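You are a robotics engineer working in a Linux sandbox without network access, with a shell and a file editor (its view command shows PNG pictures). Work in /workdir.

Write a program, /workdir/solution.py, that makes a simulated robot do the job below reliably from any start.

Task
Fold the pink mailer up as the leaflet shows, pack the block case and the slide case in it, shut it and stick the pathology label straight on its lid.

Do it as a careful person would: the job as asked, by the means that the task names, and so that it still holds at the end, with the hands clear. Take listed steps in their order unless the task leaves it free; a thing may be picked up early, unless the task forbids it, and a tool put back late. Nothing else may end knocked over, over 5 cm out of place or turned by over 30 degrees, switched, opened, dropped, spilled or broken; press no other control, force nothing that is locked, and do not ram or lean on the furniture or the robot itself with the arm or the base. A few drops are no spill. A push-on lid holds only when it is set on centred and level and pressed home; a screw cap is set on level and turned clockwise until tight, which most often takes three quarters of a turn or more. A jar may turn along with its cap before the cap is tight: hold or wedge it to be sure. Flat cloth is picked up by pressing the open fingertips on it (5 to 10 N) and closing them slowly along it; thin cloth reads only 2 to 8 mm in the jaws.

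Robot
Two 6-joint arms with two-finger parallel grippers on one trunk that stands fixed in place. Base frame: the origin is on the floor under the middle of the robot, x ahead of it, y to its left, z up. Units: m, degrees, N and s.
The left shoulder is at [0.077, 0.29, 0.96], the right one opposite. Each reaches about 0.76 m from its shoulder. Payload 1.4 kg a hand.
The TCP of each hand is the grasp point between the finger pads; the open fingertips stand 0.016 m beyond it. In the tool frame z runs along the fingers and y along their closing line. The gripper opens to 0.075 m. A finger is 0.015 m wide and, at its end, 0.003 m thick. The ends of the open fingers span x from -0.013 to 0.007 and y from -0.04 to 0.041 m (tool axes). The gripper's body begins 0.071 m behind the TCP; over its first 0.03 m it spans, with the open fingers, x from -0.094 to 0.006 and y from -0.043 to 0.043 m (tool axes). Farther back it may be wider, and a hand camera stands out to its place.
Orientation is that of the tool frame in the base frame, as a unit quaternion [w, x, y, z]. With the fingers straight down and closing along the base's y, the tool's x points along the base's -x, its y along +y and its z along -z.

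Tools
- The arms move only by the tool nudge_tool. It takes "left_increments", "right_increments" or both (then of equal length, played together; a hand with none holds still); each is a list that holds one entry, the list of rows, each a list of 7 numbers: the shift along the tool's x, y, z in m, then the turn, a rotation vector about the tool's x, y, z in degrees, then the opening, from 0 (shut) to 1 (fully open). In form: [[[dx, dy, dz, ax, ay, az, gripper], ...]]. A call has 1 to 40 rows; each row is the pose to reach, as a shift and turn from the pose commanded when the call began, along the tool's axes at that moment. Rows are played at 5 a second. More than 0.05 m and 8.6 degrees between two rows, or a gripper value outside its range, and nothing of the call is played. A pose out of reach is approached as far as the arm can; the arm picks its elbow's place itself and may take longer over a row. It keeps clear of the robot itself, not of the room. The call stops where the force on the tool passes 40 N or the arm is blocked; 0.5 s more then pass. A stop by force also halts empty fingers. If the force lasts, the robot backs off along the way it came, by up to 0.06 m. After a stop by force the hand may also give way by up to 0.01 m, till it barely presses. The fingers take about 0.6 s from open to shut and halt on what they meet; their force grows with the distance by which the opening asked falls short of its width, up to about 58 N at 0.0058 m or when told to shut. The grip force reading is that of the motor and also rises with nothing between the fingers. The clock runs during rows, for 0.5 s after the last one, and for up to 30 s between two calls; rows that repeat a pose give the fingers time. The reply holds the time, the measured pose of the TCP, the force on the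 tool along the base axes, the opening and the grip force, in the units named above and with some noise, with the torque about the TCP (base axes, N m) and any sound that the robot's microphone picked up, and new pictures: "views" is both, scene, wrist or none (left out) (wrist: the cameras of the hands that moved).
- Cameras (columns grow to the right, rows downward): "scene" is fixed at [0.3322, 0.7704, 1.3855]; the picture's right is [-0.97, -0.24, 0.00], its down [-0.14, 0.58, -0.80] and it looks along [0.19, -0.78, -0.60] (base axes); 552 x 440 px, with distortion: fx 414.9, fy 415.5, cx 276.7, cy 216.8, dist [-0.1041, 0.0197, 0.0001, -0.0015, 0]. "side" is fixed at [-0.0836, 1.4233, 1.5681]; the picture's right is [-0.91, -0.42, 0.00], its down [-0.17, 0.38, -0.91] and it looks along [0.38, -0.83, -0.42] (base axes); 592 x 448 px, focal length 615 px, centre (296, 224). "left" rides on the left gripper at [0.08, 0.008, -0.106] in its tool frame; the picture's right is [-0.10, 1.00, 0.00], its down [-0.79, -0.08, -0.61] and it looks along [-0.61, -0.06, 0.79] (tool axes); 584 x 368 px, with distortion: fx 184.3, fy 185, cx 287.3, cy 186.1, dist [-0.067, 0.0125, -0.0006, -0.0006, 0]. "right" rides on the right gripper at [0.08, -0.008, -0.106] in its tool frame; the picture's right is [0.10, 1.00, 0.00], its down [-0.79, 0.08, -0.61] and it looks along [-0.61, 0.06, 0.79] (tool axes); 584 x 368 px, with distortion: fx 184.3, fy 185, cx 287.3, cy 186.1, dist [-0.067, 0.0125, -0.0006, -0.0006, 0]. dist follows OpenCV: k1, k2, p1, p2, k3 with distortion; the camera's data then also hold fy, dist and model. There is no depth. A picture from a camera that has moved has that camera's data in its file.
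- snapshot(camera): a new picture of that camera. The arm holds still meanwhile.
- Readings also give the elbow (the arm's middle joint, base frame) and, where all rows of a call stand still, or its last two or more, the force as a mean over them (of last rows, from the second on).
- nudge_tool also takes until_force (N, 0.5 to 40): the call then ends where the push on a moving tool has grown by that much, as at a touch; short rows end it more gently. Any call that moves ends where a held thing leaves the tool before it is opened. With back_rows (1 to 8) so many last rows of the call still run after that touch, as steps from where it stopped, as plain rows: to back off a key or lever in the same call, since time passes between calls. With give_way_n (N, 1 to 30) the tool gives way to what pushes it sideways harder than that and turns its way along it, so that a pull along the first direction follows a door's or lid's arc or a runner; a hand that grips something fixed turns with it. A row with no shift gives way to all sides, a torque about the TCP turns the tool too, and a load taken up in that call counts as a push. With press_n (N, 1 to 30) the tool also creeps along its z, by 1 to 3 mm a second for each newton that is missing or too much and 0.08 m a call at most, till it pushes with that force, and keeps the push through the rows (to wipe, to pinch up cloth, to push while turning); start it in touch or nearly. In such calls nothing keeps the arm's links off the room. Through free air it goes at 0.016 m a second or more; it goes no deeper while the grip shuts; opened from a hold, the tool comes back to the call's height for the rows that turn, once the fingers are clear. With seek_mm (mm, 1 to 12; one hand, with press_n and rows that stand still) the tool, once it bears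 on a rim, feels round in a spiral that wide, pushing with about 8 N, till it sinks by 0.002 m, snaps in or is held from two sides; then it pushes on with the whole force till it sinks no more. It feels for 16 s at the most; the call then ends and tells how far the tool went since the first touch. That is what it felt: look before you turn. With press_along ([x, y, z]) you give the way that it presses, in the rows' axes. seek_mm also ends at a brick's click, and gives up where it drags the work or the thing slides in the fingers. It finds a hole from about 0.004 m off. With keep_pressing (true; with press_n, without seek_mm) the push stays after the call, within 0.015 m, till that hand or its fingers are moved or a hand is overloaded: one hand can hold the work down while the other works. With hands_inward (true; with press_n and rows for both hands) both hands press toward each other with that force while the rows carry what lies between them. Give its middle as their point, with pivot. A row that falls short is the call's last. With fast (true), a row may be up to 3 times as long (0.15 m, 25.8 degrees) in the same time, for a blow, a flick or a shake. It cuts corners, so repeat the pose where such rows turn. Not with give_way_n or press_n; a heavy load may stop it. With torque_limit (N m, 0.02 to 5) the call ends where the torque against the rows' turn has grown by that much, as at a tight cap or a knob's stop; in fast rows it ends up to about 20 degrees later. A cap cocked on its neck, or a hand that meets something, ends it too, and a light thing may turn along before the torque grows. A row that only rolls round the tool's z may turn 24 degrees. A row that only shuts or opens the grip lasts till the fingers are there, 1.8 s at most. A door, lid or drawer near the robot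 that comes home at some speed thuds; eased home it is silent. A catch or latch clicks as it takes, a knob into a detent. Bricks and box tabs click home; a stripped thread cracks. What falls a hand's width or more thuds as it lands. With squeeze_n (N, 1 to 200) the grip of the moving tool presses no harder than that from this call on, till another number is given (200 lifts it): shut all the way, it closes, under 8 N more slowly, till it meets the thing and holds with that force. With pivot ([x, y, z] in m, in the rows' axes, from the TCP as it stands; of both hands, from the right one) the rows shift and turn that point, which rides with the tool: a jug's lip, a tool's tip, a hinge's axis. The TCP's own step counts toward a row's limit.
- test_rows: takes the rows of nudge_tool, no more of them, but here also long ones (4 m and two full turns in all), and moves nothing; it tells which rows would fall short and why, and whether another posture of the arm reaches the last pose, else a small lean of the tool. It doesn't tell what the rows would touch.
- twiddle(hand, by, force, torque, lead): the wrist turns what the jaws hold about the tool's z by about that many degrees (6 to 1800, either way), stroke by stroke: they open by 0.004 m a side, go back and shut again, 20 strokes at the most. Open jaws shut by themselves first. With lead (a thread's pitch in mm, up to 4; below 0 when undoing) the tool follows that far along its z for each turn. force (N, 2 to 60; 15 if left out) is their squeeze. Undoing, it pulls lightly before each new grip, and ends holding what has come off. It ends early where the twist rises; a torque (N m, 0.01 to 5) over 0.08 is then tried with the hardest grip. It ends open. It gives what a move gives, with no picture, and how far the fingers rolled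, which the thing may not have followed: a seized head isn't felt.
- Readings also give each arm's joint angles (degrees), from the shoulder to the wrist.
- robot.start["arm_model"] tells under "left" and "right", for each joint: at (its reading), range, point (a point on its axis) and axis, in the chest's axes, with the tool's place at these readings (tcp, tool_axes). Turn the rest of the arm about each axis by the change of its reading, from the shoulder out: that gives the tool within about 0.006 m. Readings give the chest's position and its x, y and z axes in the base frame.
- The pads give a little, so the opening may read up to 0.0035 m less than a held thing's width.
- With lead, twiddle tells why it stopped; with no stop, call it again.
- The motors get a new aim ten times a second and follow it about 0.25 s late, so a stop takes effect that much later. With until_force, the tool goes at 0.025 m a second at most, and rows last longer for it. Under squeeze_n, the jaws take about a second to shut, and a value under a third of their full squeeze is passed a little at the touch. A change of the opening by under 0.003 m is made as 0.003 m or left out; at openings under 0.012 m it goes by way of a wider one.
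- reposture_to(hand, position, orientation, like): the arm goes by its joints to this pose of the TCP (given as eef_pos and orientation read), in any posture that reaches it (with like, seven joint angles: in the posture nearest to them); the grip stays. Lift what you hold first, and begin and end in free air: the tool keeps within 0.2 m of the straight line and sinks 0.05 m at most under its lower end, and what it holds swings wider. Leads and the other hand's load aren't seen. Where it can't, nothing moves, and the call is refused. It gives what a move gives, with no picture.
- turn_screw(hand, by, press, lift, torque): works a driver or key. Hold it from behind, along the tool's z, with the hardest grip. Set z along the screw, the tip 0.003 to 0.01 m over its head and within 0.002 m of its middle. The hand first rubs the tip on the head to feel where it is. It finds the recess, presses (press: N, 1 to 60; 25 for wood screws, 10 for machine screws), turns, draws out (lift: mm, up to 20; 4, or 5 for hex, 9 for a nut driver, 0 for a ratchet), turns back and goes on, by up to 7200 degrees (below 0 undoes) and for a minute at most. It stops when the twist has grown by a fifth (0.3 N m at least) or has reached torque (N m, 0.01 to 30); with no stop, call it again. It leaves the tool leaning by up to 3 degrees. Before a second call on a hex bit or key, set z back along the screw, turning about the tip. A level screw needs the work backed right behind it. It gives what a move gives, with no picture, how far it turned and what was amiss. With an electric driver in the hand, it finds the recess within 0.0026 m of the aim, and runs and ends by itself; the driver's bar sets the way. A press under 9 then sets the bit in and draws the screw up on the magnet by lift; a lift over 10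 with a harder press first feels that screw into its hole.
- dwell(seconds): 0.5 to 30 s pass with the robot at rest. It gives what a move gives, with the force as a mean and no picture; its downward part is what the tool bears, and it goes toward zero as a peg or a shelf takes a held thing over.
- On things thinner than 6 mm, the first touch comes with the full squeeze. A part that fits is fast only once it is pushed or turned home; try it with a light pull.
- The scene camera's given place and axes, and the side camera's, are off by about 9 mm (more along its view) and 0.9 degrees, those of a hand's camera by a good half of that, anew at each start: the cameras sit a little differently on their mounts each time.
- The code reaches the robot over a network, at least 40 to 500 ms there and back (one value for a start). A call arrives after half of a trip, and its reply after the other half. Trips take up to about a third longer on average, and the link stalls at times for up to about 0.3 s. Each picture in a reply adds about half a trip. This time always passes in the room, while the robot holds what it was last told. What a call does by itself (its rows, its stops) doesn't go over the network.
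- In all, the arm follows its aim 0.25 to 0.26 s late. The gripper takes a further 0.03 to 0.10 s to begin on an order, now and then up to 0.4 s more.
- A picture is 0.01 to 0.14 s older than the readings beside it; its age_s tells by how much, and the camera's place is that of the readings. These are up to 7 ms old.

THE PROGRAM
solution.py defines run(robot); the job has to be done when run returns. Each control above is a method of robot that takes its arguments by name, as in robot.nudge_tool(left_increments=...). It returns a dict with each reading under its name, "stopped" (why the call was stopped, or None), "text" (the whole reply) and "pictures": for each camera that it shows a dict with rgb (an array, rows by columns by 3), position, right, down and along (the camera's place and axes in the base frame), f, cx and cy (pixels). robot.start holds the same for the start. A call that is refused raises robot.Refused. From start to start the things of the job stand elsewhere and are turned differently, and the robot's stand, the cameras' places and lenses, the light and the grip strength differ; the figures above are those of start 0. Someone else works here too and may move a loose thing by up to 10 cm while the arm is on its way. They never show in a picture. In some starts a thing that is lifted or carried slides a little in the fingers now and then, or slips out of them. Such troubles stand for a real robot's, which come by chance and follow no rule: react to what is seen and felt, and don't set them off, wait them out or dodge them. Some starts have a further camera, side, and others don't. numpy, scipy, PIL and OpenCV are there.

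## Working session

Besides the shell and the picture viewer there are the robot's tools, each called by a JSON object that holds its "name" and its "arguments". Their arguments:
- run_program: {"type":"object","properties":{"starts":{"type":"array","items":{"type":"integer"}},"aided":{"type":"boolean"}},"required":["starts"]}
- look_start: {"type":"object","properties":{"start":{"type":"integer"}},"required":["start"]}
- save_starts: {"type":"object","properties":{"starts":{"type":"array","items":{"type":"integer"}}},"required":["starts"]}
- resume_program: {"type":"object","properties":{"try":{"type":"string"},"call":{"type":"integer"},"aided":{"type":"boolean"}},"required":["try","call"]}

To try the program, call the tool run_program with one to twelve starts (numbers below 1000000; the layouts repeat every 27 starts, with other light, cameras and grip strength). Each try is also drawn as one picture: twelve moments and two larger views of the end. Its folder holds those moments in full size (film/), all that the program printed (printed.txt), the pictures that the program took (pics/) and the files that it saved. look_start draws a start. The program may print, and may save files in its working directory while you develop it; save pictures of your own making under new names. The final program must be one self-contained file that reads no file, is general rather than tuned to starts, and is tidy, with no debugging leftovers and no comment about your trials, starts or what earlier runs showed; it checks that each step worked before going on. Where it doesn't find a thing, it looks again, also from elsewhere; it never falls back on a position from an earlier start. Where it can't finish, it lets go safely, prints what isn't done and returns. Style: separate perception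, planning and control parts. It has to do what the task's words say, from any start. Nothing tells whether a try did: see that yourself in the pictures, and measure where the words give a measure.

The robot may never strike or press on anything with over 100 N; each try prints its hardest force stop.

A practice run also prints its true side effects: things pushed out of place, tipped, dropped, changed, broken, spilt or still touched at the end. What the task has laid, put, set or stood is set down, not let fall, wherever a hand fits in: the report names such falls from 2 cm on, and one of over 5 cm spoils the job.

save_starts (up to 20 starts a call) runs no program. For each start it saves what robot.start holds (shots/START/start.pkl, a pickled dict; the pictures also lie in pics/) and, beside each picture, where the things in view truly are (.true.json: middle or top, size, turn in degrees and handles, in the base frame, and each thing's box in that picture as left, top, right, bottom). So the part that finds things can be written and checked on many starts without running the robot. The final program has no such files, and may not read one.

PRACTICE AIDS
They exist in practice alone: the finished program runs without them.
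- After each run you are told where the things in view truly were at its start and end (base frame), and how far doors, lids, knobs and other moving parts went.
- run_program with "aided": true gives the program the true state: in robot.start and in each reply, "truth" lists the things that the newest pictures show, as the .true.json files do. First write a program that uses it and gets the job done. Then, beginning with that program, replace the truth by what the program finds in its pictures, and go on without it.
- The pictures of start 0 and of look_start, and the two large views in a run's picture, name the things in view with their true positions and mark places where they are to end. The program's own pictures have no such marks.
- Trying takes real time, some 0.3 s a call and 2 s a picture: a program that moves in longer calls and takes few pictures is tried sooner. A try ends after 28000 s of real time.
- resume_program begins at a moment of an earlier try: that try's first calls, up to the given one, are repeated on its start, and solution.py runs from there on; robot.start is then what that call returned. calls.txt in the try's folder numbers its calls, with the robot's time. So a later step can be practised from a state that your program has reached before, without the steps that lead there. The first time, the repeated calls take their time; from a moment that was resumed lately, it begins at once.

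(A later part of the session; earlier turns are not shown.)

```bash
cd /workdir; sed -n 1,420p src/g_job.py
```

```text
# ----------------------------------------------------------------------------------------------
# The job
# ----------------------------------------------------------------------------------------------

# How often a step of some kind may be tried, where that is not six times.
MOST_TRIES = {'sliding': 14, 'bending': 10, 'making': 4}


class Job(Skills):
    def __init__(self, robot):
        super().__init__(robot)
        self.done = set()
        self.tries = Counter()

    def is_placed(self, shift, swing):
        place, target = place_of(self.mailer), working_place(self.table, self.mailer)
        room, best = working_room(self.table, self.mailer, [place, target])
        return np.linalg.norm((place - target)[:2]) < shift and abs(wrap(place[2] - SQUARE)) < swing and room >= min(0, best - 6)

    def slide(self, force=4.0):
        """Drag the blank toward its working place under the shut fingers of both hands."""
        for hand, arm in self.arms.items():
            if arm.force.any():
                self.let_up(hand)
        start = self.mailer.place
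        stop = next_stop(self.table, self.mailer, working_place(self.table, self.mailer))
        end, rows = self.planner.stroke(self.table, self.mailer, stop)
        self.make_way('left', rows[0]['left'])
        for hand, tool in rows[0].items():
            self.travel(hand, shifted(tool, 25 * Z), 0.0)
        if not self.glance() or max(apart(start, self.mailer.place)) > 12:
            return self.look('left')
        self.arms.move(**{hand: [Way(tool, step=7), Way(force=-force * Z, rows=2)] for hand, tool in rows[0].items()})
        for hand in HANDS:
            self.eyes.note_touch(hand)
        self.arms.move(**{hand: [Way(after[hand], force=force * (0.6 * unit((after[hand] - before[hand])[:3, 3]) - Z), rows=1)
                                 for before, after in zip(rows, rows[1:])] for hand in HANDS})
        self.arms.move(**{hand: [Way(arm.tool, force=-force * Z, rows=1), Way(force=NO_FORCE, rows=2),
                                 Way(shifted(arm.tool, 45 * Z))] for hand, arm in self.arms.items()})
        self.mailer = Mailer(end, self.mailer.angles)
        if not self.glance():
            self.look('left')

    def start_ear(self, hand, wall):
        """Bend a flat ear up from the table, far enough for a finger to get behind it later."""
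        sign, name, (flip, angle) = SIDES[hand], f'{hand} {wall} ear', (1, 56) if wall == 'back' else (-1, 44)
        rotations = [aim(back, -sign * tilt) for back, tilt in LIFT_LEANS]
        if wall == 'back' and self.tries[f'bending the {name} up'] % 2 == 0:
            rotations.insert(0, turn(Z, -15 * sign) @ aim(0, -26 * sign))
        swings = [Swing(self.mailer, name, (128.3 * sign, 76 * flip), rotation, LIFT_GAP, (-25 * sign, 40 * flip)) for rotation in rotations]
        swing = self.hold_floor(OTHER[hand], 28, {swing: swing.catching(6, angle) for swing in swings})
        self.rise(hand, self.catch(hand, swing, 6, angle), 22)
        self.look(hand, {name: 18})

    def start_front(self, hand='left'):
        """Get a finger under the front wall where its bent ear leaves a gap, and bend the wall up."""
        sign = SIDES[hand]
        swing = Swing(self.mailer, 'front', (103 * sign, -111.5), aim(15, 0, 90 * sign), 70.0, (60 * sign, 22))
        self.hold_floor(OTHER[hand], 28, {swing: swing.catching(6, 62, f'{hand} front ear')})
        self.rise(hand, self.catch(hand, swing, 5.5, 62), 30)
        self.look(hand, {'front': 25})

    def push_front(self, angle, seconds, hand='left'):
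        sign = SIDES[hand]
        swings = [Swing(self.mailer, 'front', (60 * sign, -114.5), aim(back, -10 * sign, 90 * sign)) for back in (15, 5)]
        self.push_over(hand, swings, partial(self.hold_floor, OTHER[hand], 28), 15, angle, seconds)

    def front_ear_scene(self, hand, wall, angle, lean, spin, gap=0.0, slant=0):
        sign, name = SIDES[hand], f'{hand} front ear'
        mailer = self.mailer.folded({'front': wall, name: angle})
        way = self.pinch_way(mailer, name, ((109 + slant / 3) * sign, slant / 5 - 99),
                             aim(lean, 0, sign * (spin - 90)) @ turn(Y, -slant))
        return Scene(way._replace(gap=gap), mailer, (name, 'front'))

    def straighten_ear(self, hand):
        """Pinch a bent front ear and bend it back, or it would jam on the side wall's blank."""
        wall, ear = self.mailer.angles['front'], self.mailer.angles[f'{hand} front ear']
        scene = partial(self.front_ear_scene, hand)
        lean, flip = self.hold_floor(OTHER[hand], 28, {
            (lean, flip): [scene(wall, ear, lean, ear + flip, 36), scene(88, -26, 2, flip - 26)]
            for lean, flip in product(np.clip(90 - wall, 0, (30, 22)), (180, 0))})
        around = scene(wall, ear, lean, ear + flip, 36).way
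        self.travel(hand, backed_off(around.tool, 35), around.gap, then=[
            around, scene(90 - lean, ear, lean, ear + flip, 10).way._replace(rows=4), Way(gap=0.0, rows=1), Way(rows=1)])
        self.check_pinch(hand)
        bent = scene(88, -26, 2, flip - 26).way
        self.arms.move(**{hand: [scene(88, ear / 2, 2, ear / 2 + flip).way._replace(force=self.turned(3 * Y)),
                                 bent._replace(force=self.turned(2 * Y))]})
        self.rise(hand, [Way(shifted(bent.tool, self.turned(-15 * Y)), 45.0, NO_FORCE, rows=3)], 40)
        self.look(hand, {'front': max(wall, 48), f'{hand} front ear': -3})

    def set_front_ear(self, hand):
        """Pinch an ear of the standing front wall and turn it in, far enough for it to stay square."""
        start = self.mailer.angles[f'{hand} front ear']

        def scene(slant, angle, spin=None, gap=0.0):
            return self.front_ear_scene(hand, 86 - slant / 3, angle, 4 + slant / 3, spin or angle, gap, slant)

        slant, spin = self.hold_floor(OTHER[hand], 16, {
            (slant, spin): [scene(slant, 162), scene(slant, start, spin, 36), scene(slant, 90), scene(slant, 130)]
            for slant, spin in product((0, 10, 20), np.maximum(start, (30, 45)))}, enough=8)
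        around, inward = scene(slant, start, spin, 38).way, self.turned(SIDES[hand] * (start - spin) / 45 * X)
        self.travel(hand, backed_off(around.tool, 35), around.gap, then=[
            around, *(scene(slant, start + share * (spin - start), spin, 17 * (1 - share)).way._replace(force=share * inward, rows=2)
                      for share in (0, 0.5, 1)), Way(rows=1)])
        self.check_pinch(hand)
        self.arms.move(**{hand: [scene(slant, angle).way for angle in np.linspace(spin, 162, 10)[1:]]})
        self.arms.wait(5)
        ways = [scene(slant, angle).way for angle in np.linspace(162, 92, 6)[1:]]
        self.rise(hand, [*ways, Way(gap=22.0, rows=1), Way(rows=1)], 35)
        self.look(hand, {f'{hand} front ear': 94})

    def set_back_ear(self, hand):
        """Fold an ear of the lying back wall over, far enough for it to stay square."""
        sign = SIDES[hand]
        swings = [Swing(self.mailer, f'{hand} back ear', (128.3 * sign, 80), aim(back, -sign * inward, sign * spin))
                  for back, inward, spin in ((15, 15, 0), (15, 25, 0), (30, 25, 45), (35, 30, 90))]
        self.push_over(hand, swings, partial(self.hold_floor, OTHER[hand], 20), 13, 166, 3)

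    def raise_back(self, hand='left'):
        """Pinch a back ear and turn the back wall up by it, as far as the wrist allows.

        Returns whether the wall stands; the hand then keeps hold of it."""
        sign, name = SIDES[hand], f'{hand} back ear'
        start, ear = self.mailer.angles['back'], self.mailer.angles[name]

        def scene(wall, lean, gap=0.0):
            swung = np.interp(wall, (start, start + 30), (ear, 76)) if start > 15 else ear
            mailer = self.mailer.folded({'back': wall, name: swung})
            rotation = turn(X, wall) @ aim(lean - start, sign * (swung - 90))
            force = -np.interp(wall, (0, 50, 85), (3, 7, 11)) * Z
            way = self.pinch_way(mailer, name, (113 * sign, 91), rotation, NO_FORCE if gap else force)
            return Scene(way._replace(gap=gap), mailer, (name,))

        if not self.arms[OTHER[hand]].force.any() or start < 15:
            works = {None: [scene(86, start - 30)]}
            if self.mailer.angles[f'{OTHER[hand]} outer'] > 14:
                self.hold_wall(OTHER[hand], works)
            else:
                self.hold_down(OTHER[hand], [(-102 * sign, 10)], 24, works, (15, 25))
        lean, end = self.planner.choose(
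            [(lean, min(86, start + 64 - lean)) for lean in (-14, -8, -3, 2, 8, 14, 20)],
            lambda lean, end: (room + min(room, 5) * (end >= 86) for room in
                               self.planner.trial(hand, (scene(start, lean, 34), scene(end, lean)))), enough=11 + 5 * (start > 15))
        around, arm, away = scene(start, lean, 34).way, self.arms[hand], self.turned((0, -30, 40))
        if apart(arm.goal, around.tool)[0] < 25:
            self.arms.move(**{hand: [around]})
        else:
            self.travel(hand, shifted(around.tool, away), around.gap, then=[around])
        self.arms.settle(hand)
        self.arms.move(**{hand: [Way(gap=0.0, rows=1), Way(rows=1)]})
        gripped = arm.width > THINNEST and apart(arm.tool, arm.goal)[0] < 10
        if gripped:
            self.arms.move(**{hand: [scene(wall, lean).way for wall in np.linspace(start, end, 9)]})
        if not gripped or arm.width < THINNEST:
            self.let_go(hand, around.gap, away)
            self.look(hand, {'back': start, name: ear})
            return False
        if end < 86:
            self.arms.wait(3)
            self.arms.move(**{hand: [*(scene(wall, lean).way for wall in np.linspace(end, rest_angle(end), 4)),
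                                     Way(force=NO_FORCE, rows=1), Way(gap=around.gap, rows=1), Way(rows=1)]})
        self.mailer = scene(end if end >= 86 else rest_angle(end), lean).mailer
        return end >= 86

    def start_side(self, hand):
        """Bend a side wall up from the table while the other hand holds the box."""
        sign, holder = SIDES[hand], apply(inverse(self.mailer.place) @ self.arms[OTHER[hand]].goal, TIP)
        swings = [(Swing(self.mailer, f'{hand} outer', (215 * sign, -10), aim(back, -sign * tilt), LIFT_GAP, holder[:2]),)
                  for back, tilt in LIFT_LEANS]
        swing, = self.planner.choose(swings, lambda swing: self.planner.trial(hand, swing.catching(5, 54, f'{hand} inner')))
        self.rise(hand, self.catch(hand, swing, 4.5, 54))
        self.look(hand, {swing.name: 18, f'{hand} top': 3})

    def roll_over(self, hand):
        """Raise a side wall and roll its inner half down over the ears, between the two fingers.

        Returns whether it went all the way."""
        sign, arm = SIDES[hand], self.arms[hand]
        outer, top, inner = (f'{hand} {part}' for part in ('outer', 'top', 'inner'))
        start, bent = min(self.mailer.angles[outer], 90), min(self.mailer.angles[top] + self.mailer.angles[inner], 140)

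        def scene(wall, over, lean, load=1.0):
            mailer = self.mailer.folded({outer: wall, top: over / 2, inner: over / 2})
            frames, early, straddling = mailer.frames(), wall + over < 75, over > 64
            tilt = np.interp(over, (45, 65, 85, 105, 125), (15, 25, 20, 10, 0))
            gap = np.interp(over, (65, 85, 105, 125, 145, 162, 178), (64, 60, 53, 43, 31, 20, 10))
            gap = gap if straddling else np.interp(wall + over, (45, 125), (10, 62))
            rotation = aim(lean * np.interp(wall, (30, 80), (0.3, 1)), -sign * (tilt + 0.8 * (90 - wall) * straddling))
            point = apply(frames[inner], (sign * (215 if early else 198), -6, -1.25))
            tool = reaching(self.turned(rotation), point, np.array([7, sign * (gap / 2 + 1.25), -1 if early else 16]))
            push = frames[outer][:3, 2] * (wall - start) / 50 if straddling and wall < 90 else frames[inner][:3, 2]
            force = load * crease_moment(top) / (48 if straddling or wall >= 90 else 115) * push
            return Scene(Way(tool, gap, force, 8), mailer, (outer, top, inner, f'{hand} front ear', f'{hand} back ear'))

        path = [(start, bent)] + [(wall, max(bent, over)) for wall, over in ((32, 16), (45, 22), (62, 28), (78, 36), (90, 45))
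                                  if wall > min(start + 5, 89)]
        rolling = [(90, over) for over in (65, 85, 105, 125, 145, 162, 178) if over > bent]

        def behind(lean, back):
            way, mailer, touched = scene(start, bent, lean)
            tool = backed_off(shifted(way.tool, self.turned((sign * (6 if 64 < bent < 140 else 13), 0, 0))), back)
            return Scene(Way(tool, way.gap, NO_FORCE, 10), mailer, touched)

        lean, = self.planner.choose([(30,), (26,), (36,), (20,), (42,)], lambda lean: self.planner.trial(
            hand, [*(scene(*point, lean) for point in (path + rolling)[::-1]), behind(lean, 35)]), enough=8)
        self.travel(hand, *behind(lean, 35).way[:2], then=[behind(lean, 0).way, scene(start, bent, lean, 0.3).way])
        for part in (path[1:], rolling[:-4], rolling[-4:-2], rolling[-2:]):
            self.arms.move(**{hand: [Way(), *(scene(*point, lean).way for point in part)]})
            if arm.tool[2, 3] - arm.goal[2, 3] > 20:
                return False
        return True

    def lock_side(self, hand, clicks):
        """Squeeze a rolled wall lightly near its foot and slide the pads down it, until its tab clicks into the slot."""
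        arm, floor = self.arms[hand], self.mailer.place[2, 3]
        top = shifted(arm.tool, (floor + 24 - apply(arm.tool, TIP)[2]) * Z)
        down, squeeze = unit(top[:3, 2] - Z), 12
        for _ in range(4):
            if self.arms.clicks > clicks or arm.width < 4:
                break
            self.arms.move(**{hand: [Way(arm.tool, force=NO_FORCE, rows=2), Way(gap=16.0, rows=1), Way(top, step=8)]})
            self.arms.jaws(hand, 0.0, 3, squeeze_n=squeeze)
            grip = arm.grip
            for depth in (3, 8, 13, 19) if grip < 28 else ():
                if self.arms.clicks > clicks or apply(arm.tool, TIP)[2] < floor + 8 or np.linalg.norm(arm.felt) > 33:
                    break
                self.arms.move(**{hand: [Way(shifted(top, depth * down), force=min(1.3 * grip, 30) * down, rows=3)]})
            squeeze = float(np.clip(squeeze + 0.6 * (21 - grip), 8, 22))
        self.arms.move(options={'squeeze_n': 200}, **{hand: [Way(arm.tool, 0.0, -16 * Z, rows=3)]})

    def press_side(self, hand):
        """Press on the top of a rolled wall whose tab has entered the slot without locking."""
        sign = SIDES[hand]
        creases = {f'{hand} outer': 90, f'{hand} top': 80, f'{hand} inner': 100}
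        self.mailer = self.mailer.folded(creases)
        tools = [(self.mailer.place @ reaching(aim(back, -sign * inward, spin), (80.5 * sign, -5, RIM)),)
                 for back, inward, spin in product((10, 20), (10, 20), (90 * sign, 0))]
        tool, = self.planner.choose(tools, lambda tool: self.planner.trial(hand, [Scene(Way(tool, 0.0, -16 * Z), self.mailer, (*creases,))]))
        self.travel(hand, shifted(tool, 20 * Z), 0.0, then=[Way(tool, step=6), Way(force=-16 * Z, rows=5), Way(rows=2)])
        self.let_up(hand)

    def close_side(self, hand):
        """Make a side wall while the other hand holds the box.

        Without a click, the wall counts as locked only if it stays shut by itself again and again."""
        creases, clicks, stayed = [f'{hand} {part}' for part in ('outer', 'top', 'inner')], self.arms.clicks, 0
        for _ in range(10):
            if self.mailer.point(creases[2], 215 * SIDES[hand], 0)[2] - self.mailer.place[2, 3] < 18 and self.mailer.angles[creases[0]] < 45:
                self.start_side(hand)
                continue
            stayed = stayed + 1 if sum(self.mailer.angles[name] for name in creases) > 255 else 0
            if stayed % 2:
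                self.press_side(hand)
            elif self.roll_over(hand):
                self.lock_side(hand, clicks)
            if self.arms.clicks > clicks or stayed == 4:
                break
            self.let_go(hand, STROKE)
            self.look(hand, dict(zip(creases, (50, 50, 20))))
        else:
            raise Failure(f'the {hand} side wall does not lock')
        self.done.add(f'{hand} side')
        self.mailer = self.mailer.folded({**dict(zip(creases, (90, 86, 94))), 'front': 89, 'back': 88,
                                          f'{hand} front ear': 90, f'{hand} back ear': 90})

    def close_right(self):
        """Hold the back wall up with the left hand while the right side is rolled over its ear."""
        if not any(self.raise_back() for _ in range(6)):
            raise Failure('the back wall does not come up')
        self.let_go('right', self.arms['right'].gap + 26 * (self.mailer.angles['right outer'] > 14))
        self.look('right', {'back': 86})
        if self.mailer.angles['back'] < 75:
            raise Failure('the back wall has slipped')
        self.close_side('right')
        self.let_go('left', 18, self.turned((-10, -25, 50)))
        self.look('left')

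    def close_left(self):
        if not self.arms['right'].force.any():
            self.hold_wall('right', {None: []})
        self.close_side('left')
        for hand in HANDS:
            self.let_go(hand, 24, -80 * self.arms[hand].goal[:3, 2])
        self.look('left', {'left outer': 90, 'right outer': 90})

    def shift_box(self, hand='left'):
        """Slide the box by its front wall to where both hands reach all around it."""
        arm, target = self.arms[hand], flat_pose(*working_place(self.table, self.mailer), self.mailer.place[2, 3])
        if self.arms[OTHER[hand]].force.any():
            self.withdraw()
        self.hold_wall(hand, {None: []})
        end = target @ inverse(self.mailer.place) @ arm.goal
        self.make_way(hand, end)
        self.arms.move(**{hand: [Way(force=-1 * Z, rows=2), Way(end, step=12)]})
        self.mailer = Mailer(target, self.mailer.angles)
        self.let_go(hand, 26, 45 * Z)
        self.look(hand)

    def home(self, name):
        return self.mailer.place @ pose(turn(Z, -90), (*PLACES[name], CARD))

    def plan_grip(self, hand, name, case):
        """The hand's way round a case, and the case's pose once the jaws have squared it."""
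        def squared(skew, flip):
            return foot @ pose(turn(Z, flip)) @ reaching(turn(Z, skew), CASE_GRIP, CASE_GRIP)

        def around(place, play, tilt, lean):
            return Way(place @ reaching(turn(Z, 90) @ aim(lean, tilt), CASE_GRIP, PAD), min(SIZES[name][1] + play, STROKE), step=10)

        def ways(skew, flip, *leans):
            return around(squared(skew, flip), 20 + abs(skew) / 2, *leans), around(self.home(name), 12, *leans)

        def trial(*option):
            for way, height in product(ways(*option), (0, 50)):
                yield self.planner.room(Stance(self.arms[hand], shifted(way.tool, height * Z), way.gap), self.mailer, None, ())

        foot = base_of(name, case)
        self.planner.obstacles.pop(name, None)
        option = self.planner.choose(product((0, -15, 15, -30, 30), (0, 180), (0, 10), (30, 38, 24)), trial, enough=5)
        return ways(*option)[0], squared(*option[:2]) @ inverse(foot) @ case

    def draw_near(self, hand, name):
        """Hook the shut fingers behind a case that cannot be taken where it lies, and pull it toward the arm."""
        foot = base_of(name, self.things[name])
        outward = unit((foot[:3, 3] - shoulder(hand)) * (1, 1, 0))
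        rim = 0.5 / max(abs(outward @ foot[:3, :2]) / SIZES[name][:2])
        heading, behind = np.column_stack([np.cross(outward, Z), outward, Z]), foot[:3, 3] + (rim + 15) * outward + 10 * Z
        self.planner.obstacles.pop(name, None)
        tool, = self.planner.choose([(reaching(heading @ aim(lean, 0, 90), behind),) for lean in (40, 50, 58)], lambda tool: (
            self.planner.trial(hand, [Scene(Way(shifted(tool, shift), 0.0, NO_FORCE), self.mailer, ()) for shift in (22 * Z, -80 * outward)])))
        self.travel(hand, shifted(tool, 25 * Z - 50 * outward), 0.0, then=[Way(shifted(tool, 22 * Z), step=10), Way(tool, step=8)])
        self.rise(hand, [Way(force=-2 * Z, rows=1), Way(shifted(tool, -80 * outward), step=8), Way(rows=1)], 60)
        self.spot(name)

    def pack(self, name, hand='right'):
        """Take a case by its long sides and set it down on the box's floor."""
        arm = self.arms[hand]
        self.park(OTHER[hand])
        if name not in self.things and self.is_packed(hand, name):
            return self.done.add(name)
        try:
            case = self.hover(name, lambda place: shifted(self.plan_grip(hand, name, place)[0].tool, 45 * Z), STROKE)
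        except NoRoom:
            return self.draw_near(hand, name)
        around, case = self.plan_grip(hand, name, case)
        self.arms.move(**{hand: [around._replace(tool=shifted(around.tool, 36 * Z)), Way(rows=1), around]})
        self.arms.settle(hand)
        self.arms.jaws(hand, 0.0, 3, squeeze_n=25)
        width, held = arm.width, inverse(arm.tool) @ case
        del self.things[name]
        try:
            self.check_hold(hand, name)
            self.arms.move(hold=0, **{hand: [Way(shifted(arm.tool, 50 * Z), step=14)]})
            self.check_hold(hand, name)
            target = self.home(name) @ inverse(base_of(name, case)) @ case @ inverse(held)
            self.travel(hand, shifted(target, self.turned((0, -25, 90))), 0.0, load=apply(held, block_cloud(SIZES[name])))
            self.glance()
            self.check_hold(hand, name)
            seen = fit_thing(self.eyes.take(hand), name, arm.tool @ held)
            target = self.home(name) @ inverse(base_of(name, seen.place if seen.support > CLEARLY else arm.tool @ held)) @ arm.tool
            self.arms.move(**{hand: [Way(shifted(target, 70 * Z), step=12), Way(shifted(target, 10 * Z), step=12)]})
            self.check_hold(hand, name)
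            self.arms.move(**{hand: [Way(target, step=5), Way(force=-2 * Z, rows=2)]})
        except Failure:
            if arm.width > 12:
                self.travel(hand, shifted(case @ inverse(held), 30 * Z), 0.0, then=[Way(case @ inverse(held), step=6)])
            raise
        finally:
            self.arms.jaws(hand, width + 12, 3, squeeze_n=200)
            self.arms.move(hold=0, **{hand: [Way(force=NO_FORCE, rows=1), Way(shifted(arm.goal, self.turned((0, -12, 85))), step=14)]})
        if self.is_packed(hand, name):
            self.done.add(name)

    def check_hold(self, hand, name):
        if self.arms[hand].width < 12:
            raise Failure(f'the {name} is not in the hand')

    def is_packed(self, hand, name):
        floor = self.mailer.point('floor', *PLACES[name], CARD)
        views = [viewpoint(facing(hand, *view), floor, 290) for view in TOP_VIEWS]
        return any(lies_in(*self.eyes.take(hand), name, self.mailer) for _ in self.visit(hand, views))

    def start_tuck(self, hand='right'):
        """Pinch the tuck flap from the side and fold it, though not so far that it loses its spring."""
        sign, start = SIDES[hand], self.mailer.angles['tuck']

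        def scene(angle, slant, end, rest=start, gap=0.0):
            strain = np.clip((angle - rest) / (end - rest), 0, 1)
            mailer = self.mailer.folded({'tuck': angle, 'lid': self.mailer.angles['lid'] - 9 * strain})
            frame = mailer.frames()['tuck']
            along = -sign * cos(slant) * X - sin(slant) * Y
            edge = sign * sin(slant) * X - cos(slant) * Y
            tool = reaching(np.column_stack([edge, np.cross(along, edge), along]), (54 * sign, 240, HALF_CARD), PAD)
            return Scene(Way(frame @ tool, gap, self.turned(3.3 * strain * Y), 8), mailer, ('tuck',))

        slant, end = self.hold_wall(OTHER[hand], {
            (slant, end): [scene(end, slant, end), scene(start, slant, end, gap=30)]
            for end, slant in product((88, 80, 72), (12, 22))})
        around = scene(start, slant, end, gap=30).way
        self.travel(hand, backed_off(around.tool, 45), around.gap, then=[around])
        self.arms.settle(hand)
        self.arms.move(**{hand: [Way(gap=0.0, rows=1), Way(rows=1)]})
        self.check_pinch(hand)
        self.arms.move(**{hand: [scene(angle, slant, end).way for angle in np.linspace(start, end, 8)[1:]]})
        self.arms.wait(3)
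        rest = rest_angle(end) + 4
        ways = [scene(angle, slant, end, rest).way for angle in np.linspace(end, rest, 4)[1:]]
        self.arms.move(hold=0, **{hand: [*ways, Way(gap=24.0, rows=1), Way(rows=1), Way(backed_off(ways[-1].tool, 45))]})
        self.look(hand, {'tuck': rest})

    def set_wing(self, hand):
        """Fold a wing of the lid so far that it stays leaning inward, where it will bear the tuck flap."""
        sign = SIDES[hand]
        if self.arms[hand].force.any():
            self.let_go(hand, 26, 45 * Z)
        swings = [Swing(self.mailer, f'{hand} wing', (126.5 * sign, WINGY), turn(Z, sign * heading) @ aim(pitch, 0, spin * sign), sway=8)
                  for heading, pitch, spin in product((50, 40), (60, 50, 70), (90, 0))]
        self.push_over(hand, swings, partial(self.hold_wall, OTHER[hand]), 20, 170, 4, load=0.7)
```

```bash
cd /workdir; sed -n 420,660p src/g_job.py; cat dev/feas_steps.py
```

```text
    def lid_scene(self, rotation, lid, tuck, distance, gap, force):
        """One fingertip on the tuck flap, so far from its crease, or else the other one on the lid."""
        mailer = self.mailer.folded({'lid': lid, 'tuck': tuck})
        point = mailer.point('tuck' if distance > 0 else 'lid', 0, 214 + distance, 0)
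        tool = reaching(self.turned(rotation), point, np.array([7, -np.sign(distance * rotation[1, 1]) * gap / 2, 19]))
        return Scene(Way(tool, gap, self.turned(force), 7), mailer, ('tuck', 'lid', 'front'))

    def tuck_in(self, hand, rotation, fork=42.0):
        """Fold the tuck flap against the wings with the front fingertip, push the open jaws over the
        wedge that flap and lid then make, and lead the flap in behind the front wall."""
        arm, start, rest = self.arms[hand], self.mailer.angles['lid'], self.mailer.angles['tuck']

        def folding(lid, tuck, distance, load):
            force = turn(X, lid + min(tuck / 2 - 45, 6)) @ (0, 0, -load)
            return self.lid_scene(rotation, lid, tuck, distance, np.interp(tuck, (85, 105), (66, 48)), force).way

        def leading(lid):
            pitch = max(lid - 40, 0)
            depth = fork * cos(lid - pitch) / sin(115) - 2.5
            return self.lid_scene(turn(X, pitch) @ rotation, lid, 115, depth, fork, turn(X, lid) @ (0, -2, -7)).way

        if start > 38:
            raise Failure('the lid is too far down for the tuck flap to pass the front wall')
        first, wedged = folding(start, rest, 43, 0), max(start, 0) + 16
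        seen = self.approach(hand, shifted(first.tool, self.turned((0, 8, 22))), first.gap)
        behind = (seen.point('tuck', 0, 260) - self.mailer.point('tuck', 0, 260)) @ self.turned(Y)
        self.mailer = Mailer(shifted(self.mailer.place, self.turned(np.clip(behind, -8, 8) * Y)), self.mailer.angles)
        path = [folding(start, rest, 43, 0)] + [
            folding(wedged - lid, max(rest + 4, tuck), distance, load) for lid, tuck, distance, load in (
                (12, 52, 45, 1), (8, 60, 47, 2.5), (5, 70, 48, 4), (5, 81, 48, 4.2), (4, 92, 47, 4.2), (3, 104, 45, 4.7), (2, 115, 44, 4.7))]
        for ways, lid, tuck in ((path[:6], wedged - 6, 90), ([*path[6:], leading(wedged), leading(wedged + 6)], wedged + 6, 115)):
            self.follow(hand, ways)
            self.look(OTHER[hand], {'lid': lid, 'tuck': tuck})
            if self.mailer.angles['tuck'] < tuck - 20:
                raise Failure('the tuck flap has slipped from the finger')
        lagging = (leading(68) for _ in range(3) if arm.lag[2] > 5)
        self.follow(hand, chain(map(leading, np.linspace(wedged + 13, 68, 6)), lagging), Z)
        self.mailer = Mailer(shifted(self.mailer.place, arm.lag * (1, 1, 0)), self.mailer.angles)

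    def shut_lid(self, hand):
        """Tuck the flap in and press the lid home with the rear fingertip."""
        sign, arm, start = SIDES[hand], self.arms[hand], self.mailer.angles['lid']

        def pressing(rotation, lid, pitch, gap, force):
            return self.lid_scene(turn(X, pitch) @ rotation, lid, 95, -38, gap, -force * Z)

        self.withdraw()
        rotation, = self.planner.choose([(aim(0, -sign * inward, 90 * sign),) for inward in (25, 35, 15, 45)], lambda rotation: (
            self.planner.trial(hand, [self.lid_scene(rotation, start, 25, 60, 66, NO_FORCE), pressing(rotation, 68, 28, 42, 7)])))
        presses = [(75, 5, 66, 4), (83, 8, 68, 5), (90, 10, 68, 8), (90, 10, 68, 15)]
        if start > 59 and self.mailer.angles['tuck'] > 80:
            first = pressing(rotation, start, 5, 66, 0).way
            self.travel(hand, shifted(first.tool, 25 * Z), first.gap, then=[first])
        else:
            self.tuck_in(hand, rotation)
            presses = [(69, 16, 43, 4), (71, 4, 50, 4), *presses]
        for point in presses:
            self.arms.move(**{hand: [pressing(rotation, *point).way]})
            if apply(arm.tool, TIP)[2] < self.mailer.place[2, 3] + RIM - 18:
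                raise Failure('the finger has slipped off the lid')
            if arm.lag[2] > 14:
                raise Failure('the lid does not go down')
        self.arms.wait(8)
        self.let_up(hand)
        self.rise(hand, [], 40)
        self.look(hand, {'lid': 91, 'tuck': 89})

    def take_label(self, hand='right'):
        """Pinch the label's overhanging end and peel it off the feeder."""
        hold = reaching(aim(60, 0, 90), (0, 13 - SIZES['label'][1] / 2, 0))
        label = self.hover('label', lambda place: place @ shifted(backed_off(hold, 45), 20 * Z), 30.0)
        self.planner.obstacles.pop('label', None)
        around = label @ shifted(hold, (0, -2, -4))
        self.arms.move(**{hand: [Way(backed_off(around, 35), step=10), Way(around, step=8)]})
        self.arms.settle(hand)
        self.arms.move(**{hand: [Way(label @ hold, rows=2)]})
        self.arms.jaws(hand, 0.0, 3)
        self.arms.move(**{hand: [Way(label @ shifted(hold, (0, -back, up)), step=6)
                                 for back, up in ((2, 12), (12, 30), (35, 55), (50, 80))]})
        if fit_thing(self.eyes.take(hand), 'label', label).support < CLEARLY + 0.1:
            self.done.add('label taken')

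    def on_lid(self, rotation, y, z=0, with_point=TIP):
        """The pose that brings a point of the tool over the middle line of the label's place."""
        return self.mailer.place @ reaching(rotation, np.r_[PLACES['label'], RIM] + (0, y, z), with_point)

    def presser(self, hand, beside):
        """A way to hold the fingers that press on the label."""
        def trial(rotation):
            yield self.planner.room(Stance(self.arms[hand], self.on_lid(rotation, 12), 0.0, -6 * Z), self.mailer, beside, ('lid',))

        return self.planner.choose([(aim(back, inward, -spin),) for back, inward, spin in
                                    product((0, -12, 12), (35, 45, 25), (0, 45, 90))], trial)[0]

    def lay_label(self, hand='right'):
        """Set the label's far end on the lid, roll the rest down, and let go while the other hand presses it."""
        other, pitch, free, half = OTHER[hand], 55, 74, SIZES['label'][1] / 2
        droop = 90 - pitch + 6

        def held(slope, gap=0.0):
            reach, rotation = free * np.interp(slope, (0, droop), (0.985, 1)), aim(pitch, 0, 90)
            return self.on_lid(rotation, half - reach * cos(slope), reach * sin(slope), TIP - np.sign(rotation[2, 1]) * gap / 2 * Y)

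        self.park(other)
        self.travel(hand, shifted(held(droop), 55 * Z), 0.0)
        if not self.glance():
            self.look(other)
        self.arms.move(**{hand: [Way(shifted(held(droop), 55 * Z), step=8), Way(shifted(held(droop), 22 * Z), step=8)]})
        self.arms.settle(hand)
        hanging = shifted(self.on_lid(turn(X, -droop), half, 0, half * Y), self.arms[hand].tool[:3, 3] - held(droop)[:3, 3])
        seen = self.find_label(other, hanging, 8)
        wanted, found = (flat_pose(*apply(place, half * Y)[:2], yaw_of(place), 0) for place in (hanging, seen))
        correction = wanted @ inverse(found)
        rotation = self.presser(other, Stance(self.arms[hand], held(3)))
        self.arms.move(**{hand: [Way(shifted(correction @ held(droop), 10 * Z), step=6)]})
        self.arms.settle(hand)
        self.done.add('label laid')
        self.arms.move(**{hand: [Way(correction @ held(slope), step=4) for slope in (droop, droop - 8, 25, 18, 12, 7, 3)]})
        self.travel(other, self.on_lid(rotation, 22, 25), 0.0, then=[Way(self.on_lid(rotation, 22), step=7), Way(force=-6 * Z, rows=2)])
        self.arms.move(**{hand: [Way(correction @ held(3, 12), 12.0, rows=3)] + [
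            Way(shifted(correction @ held(3, 12), self.turned(shift)), step=step)
            for shift, step in (((0, -20, 0), 4), ((0, -40, 20), 6), ((90, -40, 40), 20))]})
        self.let_up(other)

    def press_label(self, hand='left'):
        """Dab the label down from end to end, and see how it lies."""
        self.park(OTHER[hand])
        rotation = self.presser(hand, None)
        self.approach(hand, self.on_lid(rotation, 34, 30), 0.0)
        for y in (34, 17, 0, -17, -34):
            self.arms.move(**{hand: [Way(self.on_lid(rotation, y, 16)), Way(self.on_lid(rotation, y), step=6), Way(force=-6 * Z, rows=2),
                                     Way(rows=2), Way(force=NO_FORCE, rows=1), Way(self.on_lid(rotation, y, 22))]})
        self.look(hand)
        wanted = self.on_lid(np.eye(3), 0, 0, np.zeros(3))
        offset, slant = apart(self.find_label(hand, wanted, 1), wanted)
        self.done.add('label pressed')
        if offset > 15 or slant > 7:
            print(f'The label lies {offset:.0f} mm and {slant:.0f} degrees off its place.')

    def find_label(self, hand, place, tilt):
        """The label's pose near an expected one."""
        for _ in self.visit(hand, [viewpoint(facing(hand, *view), place[:3, 3], 240) for view in
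                                   ((0, 30, 90), (-10, 40, 90), (0, 45, 45), (10, 20, 90))]):
            seen = fit_thing(self.eyes.take(hand), 'label', place, tilt)
            if seen.support > CLEARLY:
                return seen.place
        raise Failure('the label is not where it should be')

    def steps(self):
        """The steps that are still needed, in order: what each does, how, and the creases that it moves."""
        angles, done = self.mailer.angles, self.done
        if 'right side' not in done:
            if angles['back'] < 10 and not self.is_placed(*((16, 5) if angles['left front ear'] < 9 > angles['front'] else (24, 7))):
                yield 'sliding the blank into place', self.slide, []
            if len(self.eyes.series) < 2:
                yield 'studying the blank', self.study, []
            for name in SIZES:
                if name not in self.things:
                    yield f'finding the {name}', partial(self.spot, name), []
            if angles['front'] < 70:
                if angles['front'] < 16:
                    if angles['left front ear'] < 9:
                        yield 'bending a front ear up', partial(self.start_ear, 'left', 'front'), ['left front ear']
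                    yield 'bending the front wall up', self.start_front, ['front']
                for hand in HANDS:
                    if angles[f'{hand} front ear'] > 6:
                        if angles['front'] < 36:
                            yield 'raising the front wall', partial(self.push_front, 92, 1), ['front']
                        yield f'straightening the {hand} front ear', partial(self.straighten_ear, hand), ['front', f'{hand} front ear']
                yield 'folding the front wall', partial(self.push_front, 150, 6), ['front']
            for hand in HANDS:
                front, back = f'{hand} front ear', f'{hand} back ear'
                if angles[front] < 78:
                    yield f'folding the {front}', partial(self.set_front_ear, hand), [front]
                if angles[back] < 10:
                    yield f'bending the {back} up', partial(self.start_ear, hand, 'back'), [back]
                if angles[back] < 72:
                    yield f'folding the {back}', partial(self.set_back_ear, hand), [back]
            yield 'making the back and right walls', self.close_right, ['back', 'right outer', 'right top', 'right inner']
        if 'left side' not in done:
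            yield 'making the left wall', self.close_left, ['left outer', 'left top', 'left inner']
        if angles['lid'] < 12 and not self.is_placed(*((35, 10) if angles['tuck'] < 30 else (55, 16))):
            yield 'sliding the box into place', self.shift_box, []
        for name in CASES:
            if name not in done:
                yield f'packing the {name}', partial(self.pack, name), []
        if angles['lid'] < 84:
            if angles['tuck'] < 30:
                yield 'folding the tuck flap', self.start_tuck, ['tuck']
            too_wide = max(angles['left wing'], angles['right wing']) < 97.5 and angles['tuck'] < 62
            for hand in SIDES:
                wing = f'{hand} wing'
                if angles[wing] < 84 or too_wide and angles['left wing'] >= 84 and self.tries[f'folding the {wing}'] < 2:
                    yield f'folding the {wing}', partial(self.set_wing, hand), [wing]
            yield 'shutting the lid', partial(self.shut_lid, HANDS[self.tries['shutting the lid'] % 2]), ['lid', 'tuck']
        for result, name, action in (('label taken', 'peeling the label off', self.take_label),
                                     ('label laid', 'laying the label on the lid', self.lay_label),
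                                     ('label pressed', 'pressing the label down', self.press_label)):
            if result not in done:
                yield name, action, []

    def attempt(self, action, creases):
        """Do a step; if it goes wrong, let go and see how things stand."""
        try:
            for hand, arm in self.arms.items():
                if arm.adrift and not arm.force.any():
                    self.park(hand)
            action()
            self.planner.caution = 0
        except Failure:
            self.planner.caution += 7
            self.withdraw()
            self.look('left', {name: self.mailer.angles[name] for name in creases})

    def work(self):
        self.survey()
        while step := next(self.steps(), None):
            name, action, creases = step
            self.tries[name] += 1
            if self.tries[name] > MOST_TRIES.get(name.split()[0], 6):
                raise Failure(f'{name} did not work')
            self.attempt(action, creases)


def run(robot):
    job = Job(robot)
    try:
        job.work()
    except (Failure, robot.Refused) as failure:
        left = [name for name, _, _ in job.steps()] if job.table else ['everything']
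        print(f'Stopped: {failure}. Not done: {", ".join(left)}.')
    job.withdraw()
add('ear catch',lambda j:j.start_ear('left','front'),left_front_ear=20)
add('start front',lambda j:j.start_front(),front=25)
add('raise front',lambda j:j.push_front(92,1),front=45)
add('straighten',lambda j:j.straighten_ear('left'),front=48,left_front_ear=0)
add('set front',lambda j:j.push_front(150,1),front=86)
for h in HANDS:
    add(h[0]+' front ear',lambda j,h=h:j.set_front_ear(h),**{h+'_front_ear':94})
    add(h[0]+' back catch',lambda j,h=h:j.start_ear(h,'back'),**{h+'_back_ear':17})
    add(h[0]+' back ear',lambda j,h=h:j.set_back_ear(h),**{h+'_back_ear':94})
add('close r',lambda j:j.close_right(),right_outer=51,right_top=49,right_inner=9,back=42,left_back_ear=80)
add('close r2',lambda j:j.close_right(),right_top=60,right_inner=40)
add('close r3',lambda j:j.close_right(),right_outer=90,right_top=86,right_inner=94,back=88,left_back_ear=80)
add('close l',lambda j:j.close_left(),left_outer=90,left_top=86,left_inner=94,left_back_ear=90)
add('pack block',lambda j:j.pack('block case'))
add('pack slide',lambda j:j.pack('slide case'))
add('tuck',lambda j:j.start_tuck(),tuck=44)
add('r wing',lambda j:j.set_wing('right'),right_wing=96)
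add('l wing',lambda j:j.set_wing('left'),left_wing=96)
add('lid r',lambda j:j.shut_lid('right'))
add('lid',lambda j:j.shut_lid('left'),lid=91,tuck=89)
add('label',lambda j:(j.take_label(),j.lay_label(),j.press_label()))
```

```bash
cd /workdir; cat src/f_skills.py; cat dev/ed.py
```

```text
# ----------------------------------------------------------------------------------------------
# Skills
# ----------------------------------------------------------------------------------------------

# Ways to hold a camera, each as (back, inward, spin), and for the survey with the fingertips' place.
SURVEY_VIEWS = (((0, 0, 0), (300, -130, 990)), ((15, 35, -55), (420, -70, 930)), ((10, 10, 90), (480, -250, 950)))
STUDY_VIEWS = (((0, 30, 0), (-30, -60, 70)), ((0, 10, 90), (0, -90, 70)), ((45, 10, 30), (-40, -40, 90)),
               ((15, 15, -60), (30, -110, 80)), ((10, 40, 60), (-30, -120, 100)))
LOW_VIEWS = ((15, 25, 20), (25, 35, 45), (5, 15, 0), (15, 45, 0), (30, 10, -20), (35, 45, 20))
SIDE_VIEWS = ((40, 35, 0), (30, 50, 30), (45, 15, 0), (55, 45, 0))
TOP_VIEWS = ((5, 10, 90), (12, 20, 70), (15, 0, 0), (20, 30, 45))
# The least opening that the jaws read when they pinch the card.
THINNEST = 0.8


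class Skills:
    """What the hands and cameras can do, and what is known of the things."""

    def __init__(self, robot):
        self.arms = Arms(robot)
        self.eyes = Eyes(self.arms)
        self.planner = Planner(self.arms)
        self.mailer = Mailer(flat_pose(450, 100, SQUARE, TABLE))
        self.table = None
        self.things = {}

    def turned(self, rotation):
        return self.mailer.place[:3, :3] @ rotation

    def travel(self, hand, goal, gap, then=(), load=NO_LOAD):
        """Go through free air to a goal, let the arm catch up, and play some more ways from there."""
        self.arms.move(**{hand: self.planner.route(hand, goal, gap, self.mailer, load) + ([Way(rows=2), *then] if then else [])})

    def park(self, hand):
        self.travel(hand, PARK[hand], self.arms[hand].gap)
        if self.arms[hand].adrift:
            self.arms.realign(hand)

    def make_way(self, hand, tool):
        """Park the other hand if it is idle and in the way of a pose."""
        other = self.planner.stance(OTHER[hand])
        if not other.force.any() and min(Stance(self.arms[hand], shifted(tool, rise * Z)).room_beside(other) for rise in (0, 40)) < 20:
            self.park(OTHER[hand])

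    def let_up(self, hand):
        self.arms.move(hold=0, **{hand: [Way(force=NO_FORCE, rows=2), Way(shifted(self.arms[hand].goal, 25 * Z))]})

    def let_go(self, hand, gap, away=None):
        """Ease off, open the jaws and leave, along the fingers unless told otherwise."""
        goal = self.arms[hand].goal
        ends = (backed_off(goal, 45) if away is None else shifted(goal, away), shifted(goal, 30 * Z))
        end = next((end for end in ends if joint_room(hand, end) > -3), goal)
        self.arms.move(hold=0, **{hand: [Way(force=NO_FORCE, rows=2), Way(gap=gap, rows=1), Way(rows=1), Way(end, step=14)]})

    def rise(self, hand, ways, height=30):
        """Play some ways and leave upward."""
        last = [self.arms[hand].goal, *(way.tool for way in ways if way.tool is not None)][-1]
        self.arms.move(hold=0, **{hand: [*ways, Way(shifted(last, height * Z), force=NO_FORCE)]})

    def withdraw(self):
        """Let go of whatever is touched and bring both hands to rest."""
        for (hand, arm), (away, near) in product(self.arms.items(), ((None, 15), (45 * Z, 10))):
            if arm.force.any() or self.mailer.distance(apply(arm.tool, hand_cloud(arm.width))) < near:
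                with suppress(Failure):
                    self.let_go(hand, max(arm.gap, 20), away)
        for hand in (*HANDS, HANDS[0]):
            with suppress(Failure):
                self.park(hand)

    def visit(self, hand, tools):
        """Bring a hand to each of some poses that it can get to."""
        for tool in tools:
            with suppress(Failure):
                if joint_room(hand, tool) > 3:
                    self.make_way(hand, tool)
                    if self.planner.room(Stance(self.arms[hand], tool, self.arms[hand].gap), self.mailer) > 8:
                        self.travel(hand, tool, self.arms[hand].gap)
                        yield

    def pictures_from(self, views, origin):
        pictures = []
        for hand, sign in SIDES.items():
            tools = [reaching(facing(hand, *view), origin + np.multiply(tip, (1, sign, 1))) for view, tip in views]
            for _ in self.visit(hand, tools):
                pictures += self.eyes.take(hand)
            self.park(hand)
        return pictures

    def survey(self):
        """Find the blank, the free room on the table and the other things."""
        self.withdraw()
        for origin in ((0, 40, 0), (-30, 90, -30), (30, -20, 30)):
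            pictures = self.pictures_from(SURVEY_VIEWS, np.array(origin))
            blank = self.eyes.calibrate(pictures, find_mailer(pictures, self.mailer, 280, 180))
            if blank:
                self.mailer, self.survey_pictures = blank, pictures
                return self.map_table()
        raise Failure('the mailer was not found')

    def map_table(self):
        self.table = Table(self.survey_pictures)
        for name in SIZES:
            self.note(name, find_thing(self.survey_pictures, name, self.mailer.place[2, 3] + HEIGHTS[name]))
        if 'label' in self.things:
            self.table.take_up(self.things['label'] @ pose(position=BOARD_FROM_LABEL), np.divide(BOARD_SIZE, 2))

    def study(self):
        """Look at the blank closely from many sides, to learn where the fingertips truly are."""
        pictures = self.pictures_from(STUDY_VIEWS, self.mailer.place[:3, 3])
        blank = self.eyes.calibrate(pictures, self.mailer)
        if not blank:
            raise Failure('the pictures of the blank disagree')
        self.mailer = blank
        self.map_table()

    def note(self, name, place):
        if place is not None:
            self.things[name] = place
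            self.planner.avoid(name, place)

    def glance(self, unsure=()):
        """See the mailer from where the hands are. Returns whether that worked."""
        seen = track_mailer(self.eyes.take(), self.mailer, unsure)
        self.mailer = seen or self.mailer
        return seen is not None

    def look(self, hand, expected=()):
        """See where the mailer stands and whether some creases are folded as expected."""
        self.mailer = self.mailer.folded(dict(expected))
        middle = np.mean([self.mailer.point(name, *PANELS[name].outline.mean(0)) for name in ('floor', *expected)], 0)
        views, distance = (SIDE_VIEWS, 310) if self.mailer.angles['back'] > 40 else (LOW_VIEWS, 240)
        for looker in [hand] if self.arms[OTHER[hand]].force.any() else [hand, OTHER[hand]]:
            tools = [viewpoint(facing(looker, *view), middle, distance) for view in views]
            tools += [viewpoint(facing(looker, *view), middle + 30 * Z, 290) for view in LOW_VIEWS + TOP_VIEWS]
            for _ in islice(self.visit(looker, tools), 3):
                if self.glance(list(expected)):
                    return
        raise Failure('the mailer is not to be seen')

    def spot(self, name, hand='right'):
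        """Look for a case or the label: from where the hand is, where it was, and then all about."""
        z = self.mailer.place[2, 3] + HEIGHTS[name]
        targets = [place[:3, 3] for key, place in self.things.items() if key == name]
        targets += [np.array([x, y, z]) for x, y in ((500, -200), (630, -230), (450, -50), (450, -340))]
        tools = [viewpoint(facing(hand, *view), target, 250) for view in ((20, 0, 0), (10, 10, 90)) for target in targets]
        for _ in chain([None], self.visit(hand, tools)):
            place = find_thing(self.eyes.take(hand), name, z)
            if place is not None:
                self.note(name, place)
                return place
        raise Failure(f'the {name} was not found')

    def hover(self, name, above, gap, hand='right'):
        """Go to the pose that above gives for a thing's place, until the thing is seen to stay where it was."""
        place = self.things[name] if name in self.things else self.spot(name)
        for _ in range(3):
            self.travel(hand, above(place), gap)
            place = self.spot(name)
            if apart(above(place), self.arms[hand].tool)[0] < 14:
                return place
        raise Failure(f'the {name} does not stay in place')

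    def fit_beside(self, hand, holders, touching, works, enough=14):
        """An option of the other hand's work, and a stance for this hand, that leave each other room.

        works gives the scenes of that work for each of its options."""
        stances = {option: [Stance(self.arms[OTHER[hand]], *scene.way[:3]) for scene in scenes]
                   for option, scenes in works.items()}

        def trial(option, holder):
            yield self.planner.room(holder, self.mailer, Stance(self.arms[OTHER[hand]], PARK[OTHER[hand]]), touching)
            for worker, (_, mailer, touched) in zip(stances[option], works[option]):
                yield self.planner.room(worker, mailer, holder, touched)
                yield self.planner.room(holder, mailer, worker, touching)

        option, holder = self.planner.choose(product(works, holders), trial, enough)
        self.make_way(hand, holder.tool)
        return option, holder

    def approach(self, hand, tool, gap):
        """Bring a hand close to the mailer that nothing holds, and see that it still stands where it did.

        Returns the mailer as it stands to this hand."""
        self.travel(hand, tool, gap)
        own, *others = self.eyes.take(hand) if self.arms[OTHER[hand]].force.any() else self.eyes.take(hand, OTHER[hand])
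        seen = track_mailer([own, *others], self.mailer, ()) or self.mailer
        doubt = (12 if self.mailer.angles['back'] > 70 else 7) + min(self.planner.caution, 7)
        if max(apart(seen.place, self.mailer.place)) > doubt:
            self.mailer = seen
            raise Failure('the mailer has moved')
        return Mailer(own.eye(np.zeros(6)) @ inverse(own.eye()) @ seen.place, seen.angles)

    def hold_down(self, hand, spots, force, works, backs=(0, 15, -15), enough=14):
        """Press the mailer on the table with shut fingers. Returns an option of works that leaves room."""
        sign, arm = SIDES[hand], self.arms[hand]
        holders = [Stance(self.arms[hand], reaching(self.turned(aim(back, -sign * inward, sign * spin)),
                                         apply(self.mailer.place, (*spot, CARD))), 0.0, -force * Z)
                   for spot, back, inward, spin in product(spots, backs, (30, 42, 18, 52), (0, 45, 90))]
        holders.sort(key=lambda holder: max(apart(arm.goal, holder.tool)) >= 8)
        option, holder = self.fit_beside(hand, holders, FLAT_HELD, works, enough)
        if arm.force.any():
            if max(apart(arm.goal, holder.tool)) < 8:
                self.arms.move(**{hand: [Way(force=holder.force, rows=2)]})
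                return option
            self.let_up(hand)
        self.approach(hand, shifted(holder.tool, 18 * Z), 0.0)
        self.arms.move(**{hand: [Way(holder.tool, step=7), Way(force=holder.force, rows=3)]})
        return option

    def hold_floor(self, hand, force, works, enough=14):
        return self.hold_down(hand, [(x * SIDES[hand], 24) for x in (25, 50)], force, works, enough=enough)

    def hold_wall(self, hand, works):
        """Hold the box by its front wall. Returns an option of works that leaves room."""
        sign, arm = SIDES[hand], self.arms[hand]
        holders = [self.planner.stance(hand)] if arm.force.any() else [
            Stance(self.arms[hand], self.pinch_way(self.mailer, 'front', (x * sign, -104), aim(0, -sign * inward, spin * sign)).tool,
                   0.0, -14 * Z) for x, inward, spin in product((42, 52), (30, 42, 18), (90, -90))]
        option, holder = self.fit_beside(hand, holders, ('front',), works)
        if not arm.force.any():
            self.approach(hand, shifted(holder.tool, 40 * Z), 26.0)
            self.arms.move(**{hand: [Way(holder.tool, step=10)]})
            self.arms.settle(hand)
            self.arms.move(**{hand: [Way(gap=0.0, rows=1), Way(rows=1), Way(force=holder.force, rows=2)]})
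            self.check_pinch(hand)
        return option

    def catch(self, hand, swing, push, angle):
        """Take a flat flap's edge on a finger's pad, from the table, and bend the flap up."""
        arm, length, line = self.arms[hand], swing.length, swing.outward + swing.skew
        self.travel(hand, swing.tool(length + 6, 18), swing.gap, then=[
            Way(swing.tool(length + 6, 5), step=8), Way(swing.tool(length + 6, 0), force=-3 * Z, rows=3)])
        swing.foot = swing.foot + swing.tip(arm.tool)[1] * Z
        force = -3 * Z - (push + 1) * line
        self.arms.move(**{hand: [Way(swing.tool(length, 0), force=-3 * Z - 2 * line, rows=3), Way(force=force, rows=3)]})
        for _ in range(2):
            if swing.tip(arm.tool)[0] > length + 1:
                force = force + 1.5 * Z - line
                self.arms.move(**{hand: [Way(force=force, rows=3)]})
        for _ in range(2):
            if swing.tip(arm.tool)[1] > 1.3:
                force = force - 2.5 * Z
                self.arms.move(**{hand: [Way(force=force + push * line, rows=2), Way(force=force, rows=2)]})
        self.arms.move(hold=0, **{hand: [swing.way(a, inward=push, load=load)._replace(rows=3) for a, load in ((1, 0.3), (6, 1))]})
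        self.follow(hand, [swing.way(a, inward=push, step=step) for a, step in ((14, 4), (22, 4), ((22 + angle) / 2, 6), (angle, 7))], Z)
        rest = rest_angle(angle)
        return [swing.way((angle + rest) / 2, inward=push / 2, load=0.5), swing.way(rest, load=0),
                Way(swing.tool(length + 6, length * sin(rest) + 2), step=9)]

    def check_pinch(self, hand):
        if self.arms[hand].width < THINNEST:
            raise Failure('the card is not between the fingers')

    def pinch_way(self, mailer, name, spot, rotation, force=NO_FORCE, step=8):
        return Way(reaching(self.turned(rotation), mailer.point(name, *spot), PAD), 0.0, force, step)

    def bend(self, hand, swing, depth, angle, end, load, stride=22):
        """Follow a fold's arc, pushing the harder the more the finger lags. Returns the angle reached."""
        arm = self.arms[hand]
        for _ in range(int((end - angle) / stride) + 3):
            target = min(angle + stride, end)
            self.arms.move(hold=0, **{hand: [swing.rolling(a, depth, load=load) for a in ((angle + target) / 2, target)]})
            lag = wrap(swing.bearing(arm.goal) - swing.bearing(arm.tool))
            angle, load = target - lag, np.clip(load + 0.02 * lag, 0.7, 2.6)
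            if angle > end - 4:
                break
        return angle

    def push_over(self, hand, swings, hold, depth, angle, seconds, load=1.0):
        """Fold a raised flap to an angle, hold it there for a while, and see how far it springs back."""
        name, rest = swings[0].name, rest_angle(angle)
        start = self.mailer.angles[name]
        swing = hold(works={swing: [swing.scene(swing.rolling(a, depth), a) for a in (angle, (angle + start) / 2, start)]
                            for swing in swings})
        behind = shifted(swing.rolling(start, depth).tool, 12 * swing.outward)
        self.travel(hand, backed_off(behind, depth + 15), 0.0, then=[
            Way(behind, step=10), swing.rolling(start, depth, load=0), swing.rolling(start + 15, depth, load=0.6)])
        self.bend(hand, swing, depth, start + 15, angle, load)
        self.arms.wait(seconds)
        back = [swing.rolling(a, depth, step=10, load=share)
                for a, share in zip(np.linspace(angle, rest - 6, 4)[1:], (0.6, 0.2, 0))]
        self.arms.move(**{hand: back + [Way(backed_off(back[-1].tool, 35), force=NO_FORCE)]})
        self.look(hand, {name: rest + 8})

    def follow(self, hand, ways, axes=(1, 1, 1)):
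        """Play a path way by way, and after each make up for the force that was misjudged along some axes."""
        arm, extra = self.arms[hand], NO_FORCE
        for way in ways:
            self.arms.move(hold=0, **{hand: [way._replace(force=way.force + extra)]})
            extra = np.clip(extra - 0.5 * TIP_STIFFNESS * arm.lag * axes, -4, 4)


G='/workdir/src/g_job.py'; F='/workdir/src/f_skills.py'; P='/workdir/src/e_plan.py'; C='/workdir/src/c_ctl.py'; D='/workdir/src/d_see.py'; A='/workdir/src/a_geom.py'; H='/workdir/src/h.py'
def sub(path,old,new,cnt=1):
    s=open(path).read(); assert old in s,(path,old[:70]); open(path,'w').write(s.replace(old,new,cnt))
def between(path,a,b,new):
    s=open(path).read(); i=s.index(a); j=s.index(b,i); open(path,'w').write(s[:i]+new+s[j:])
```

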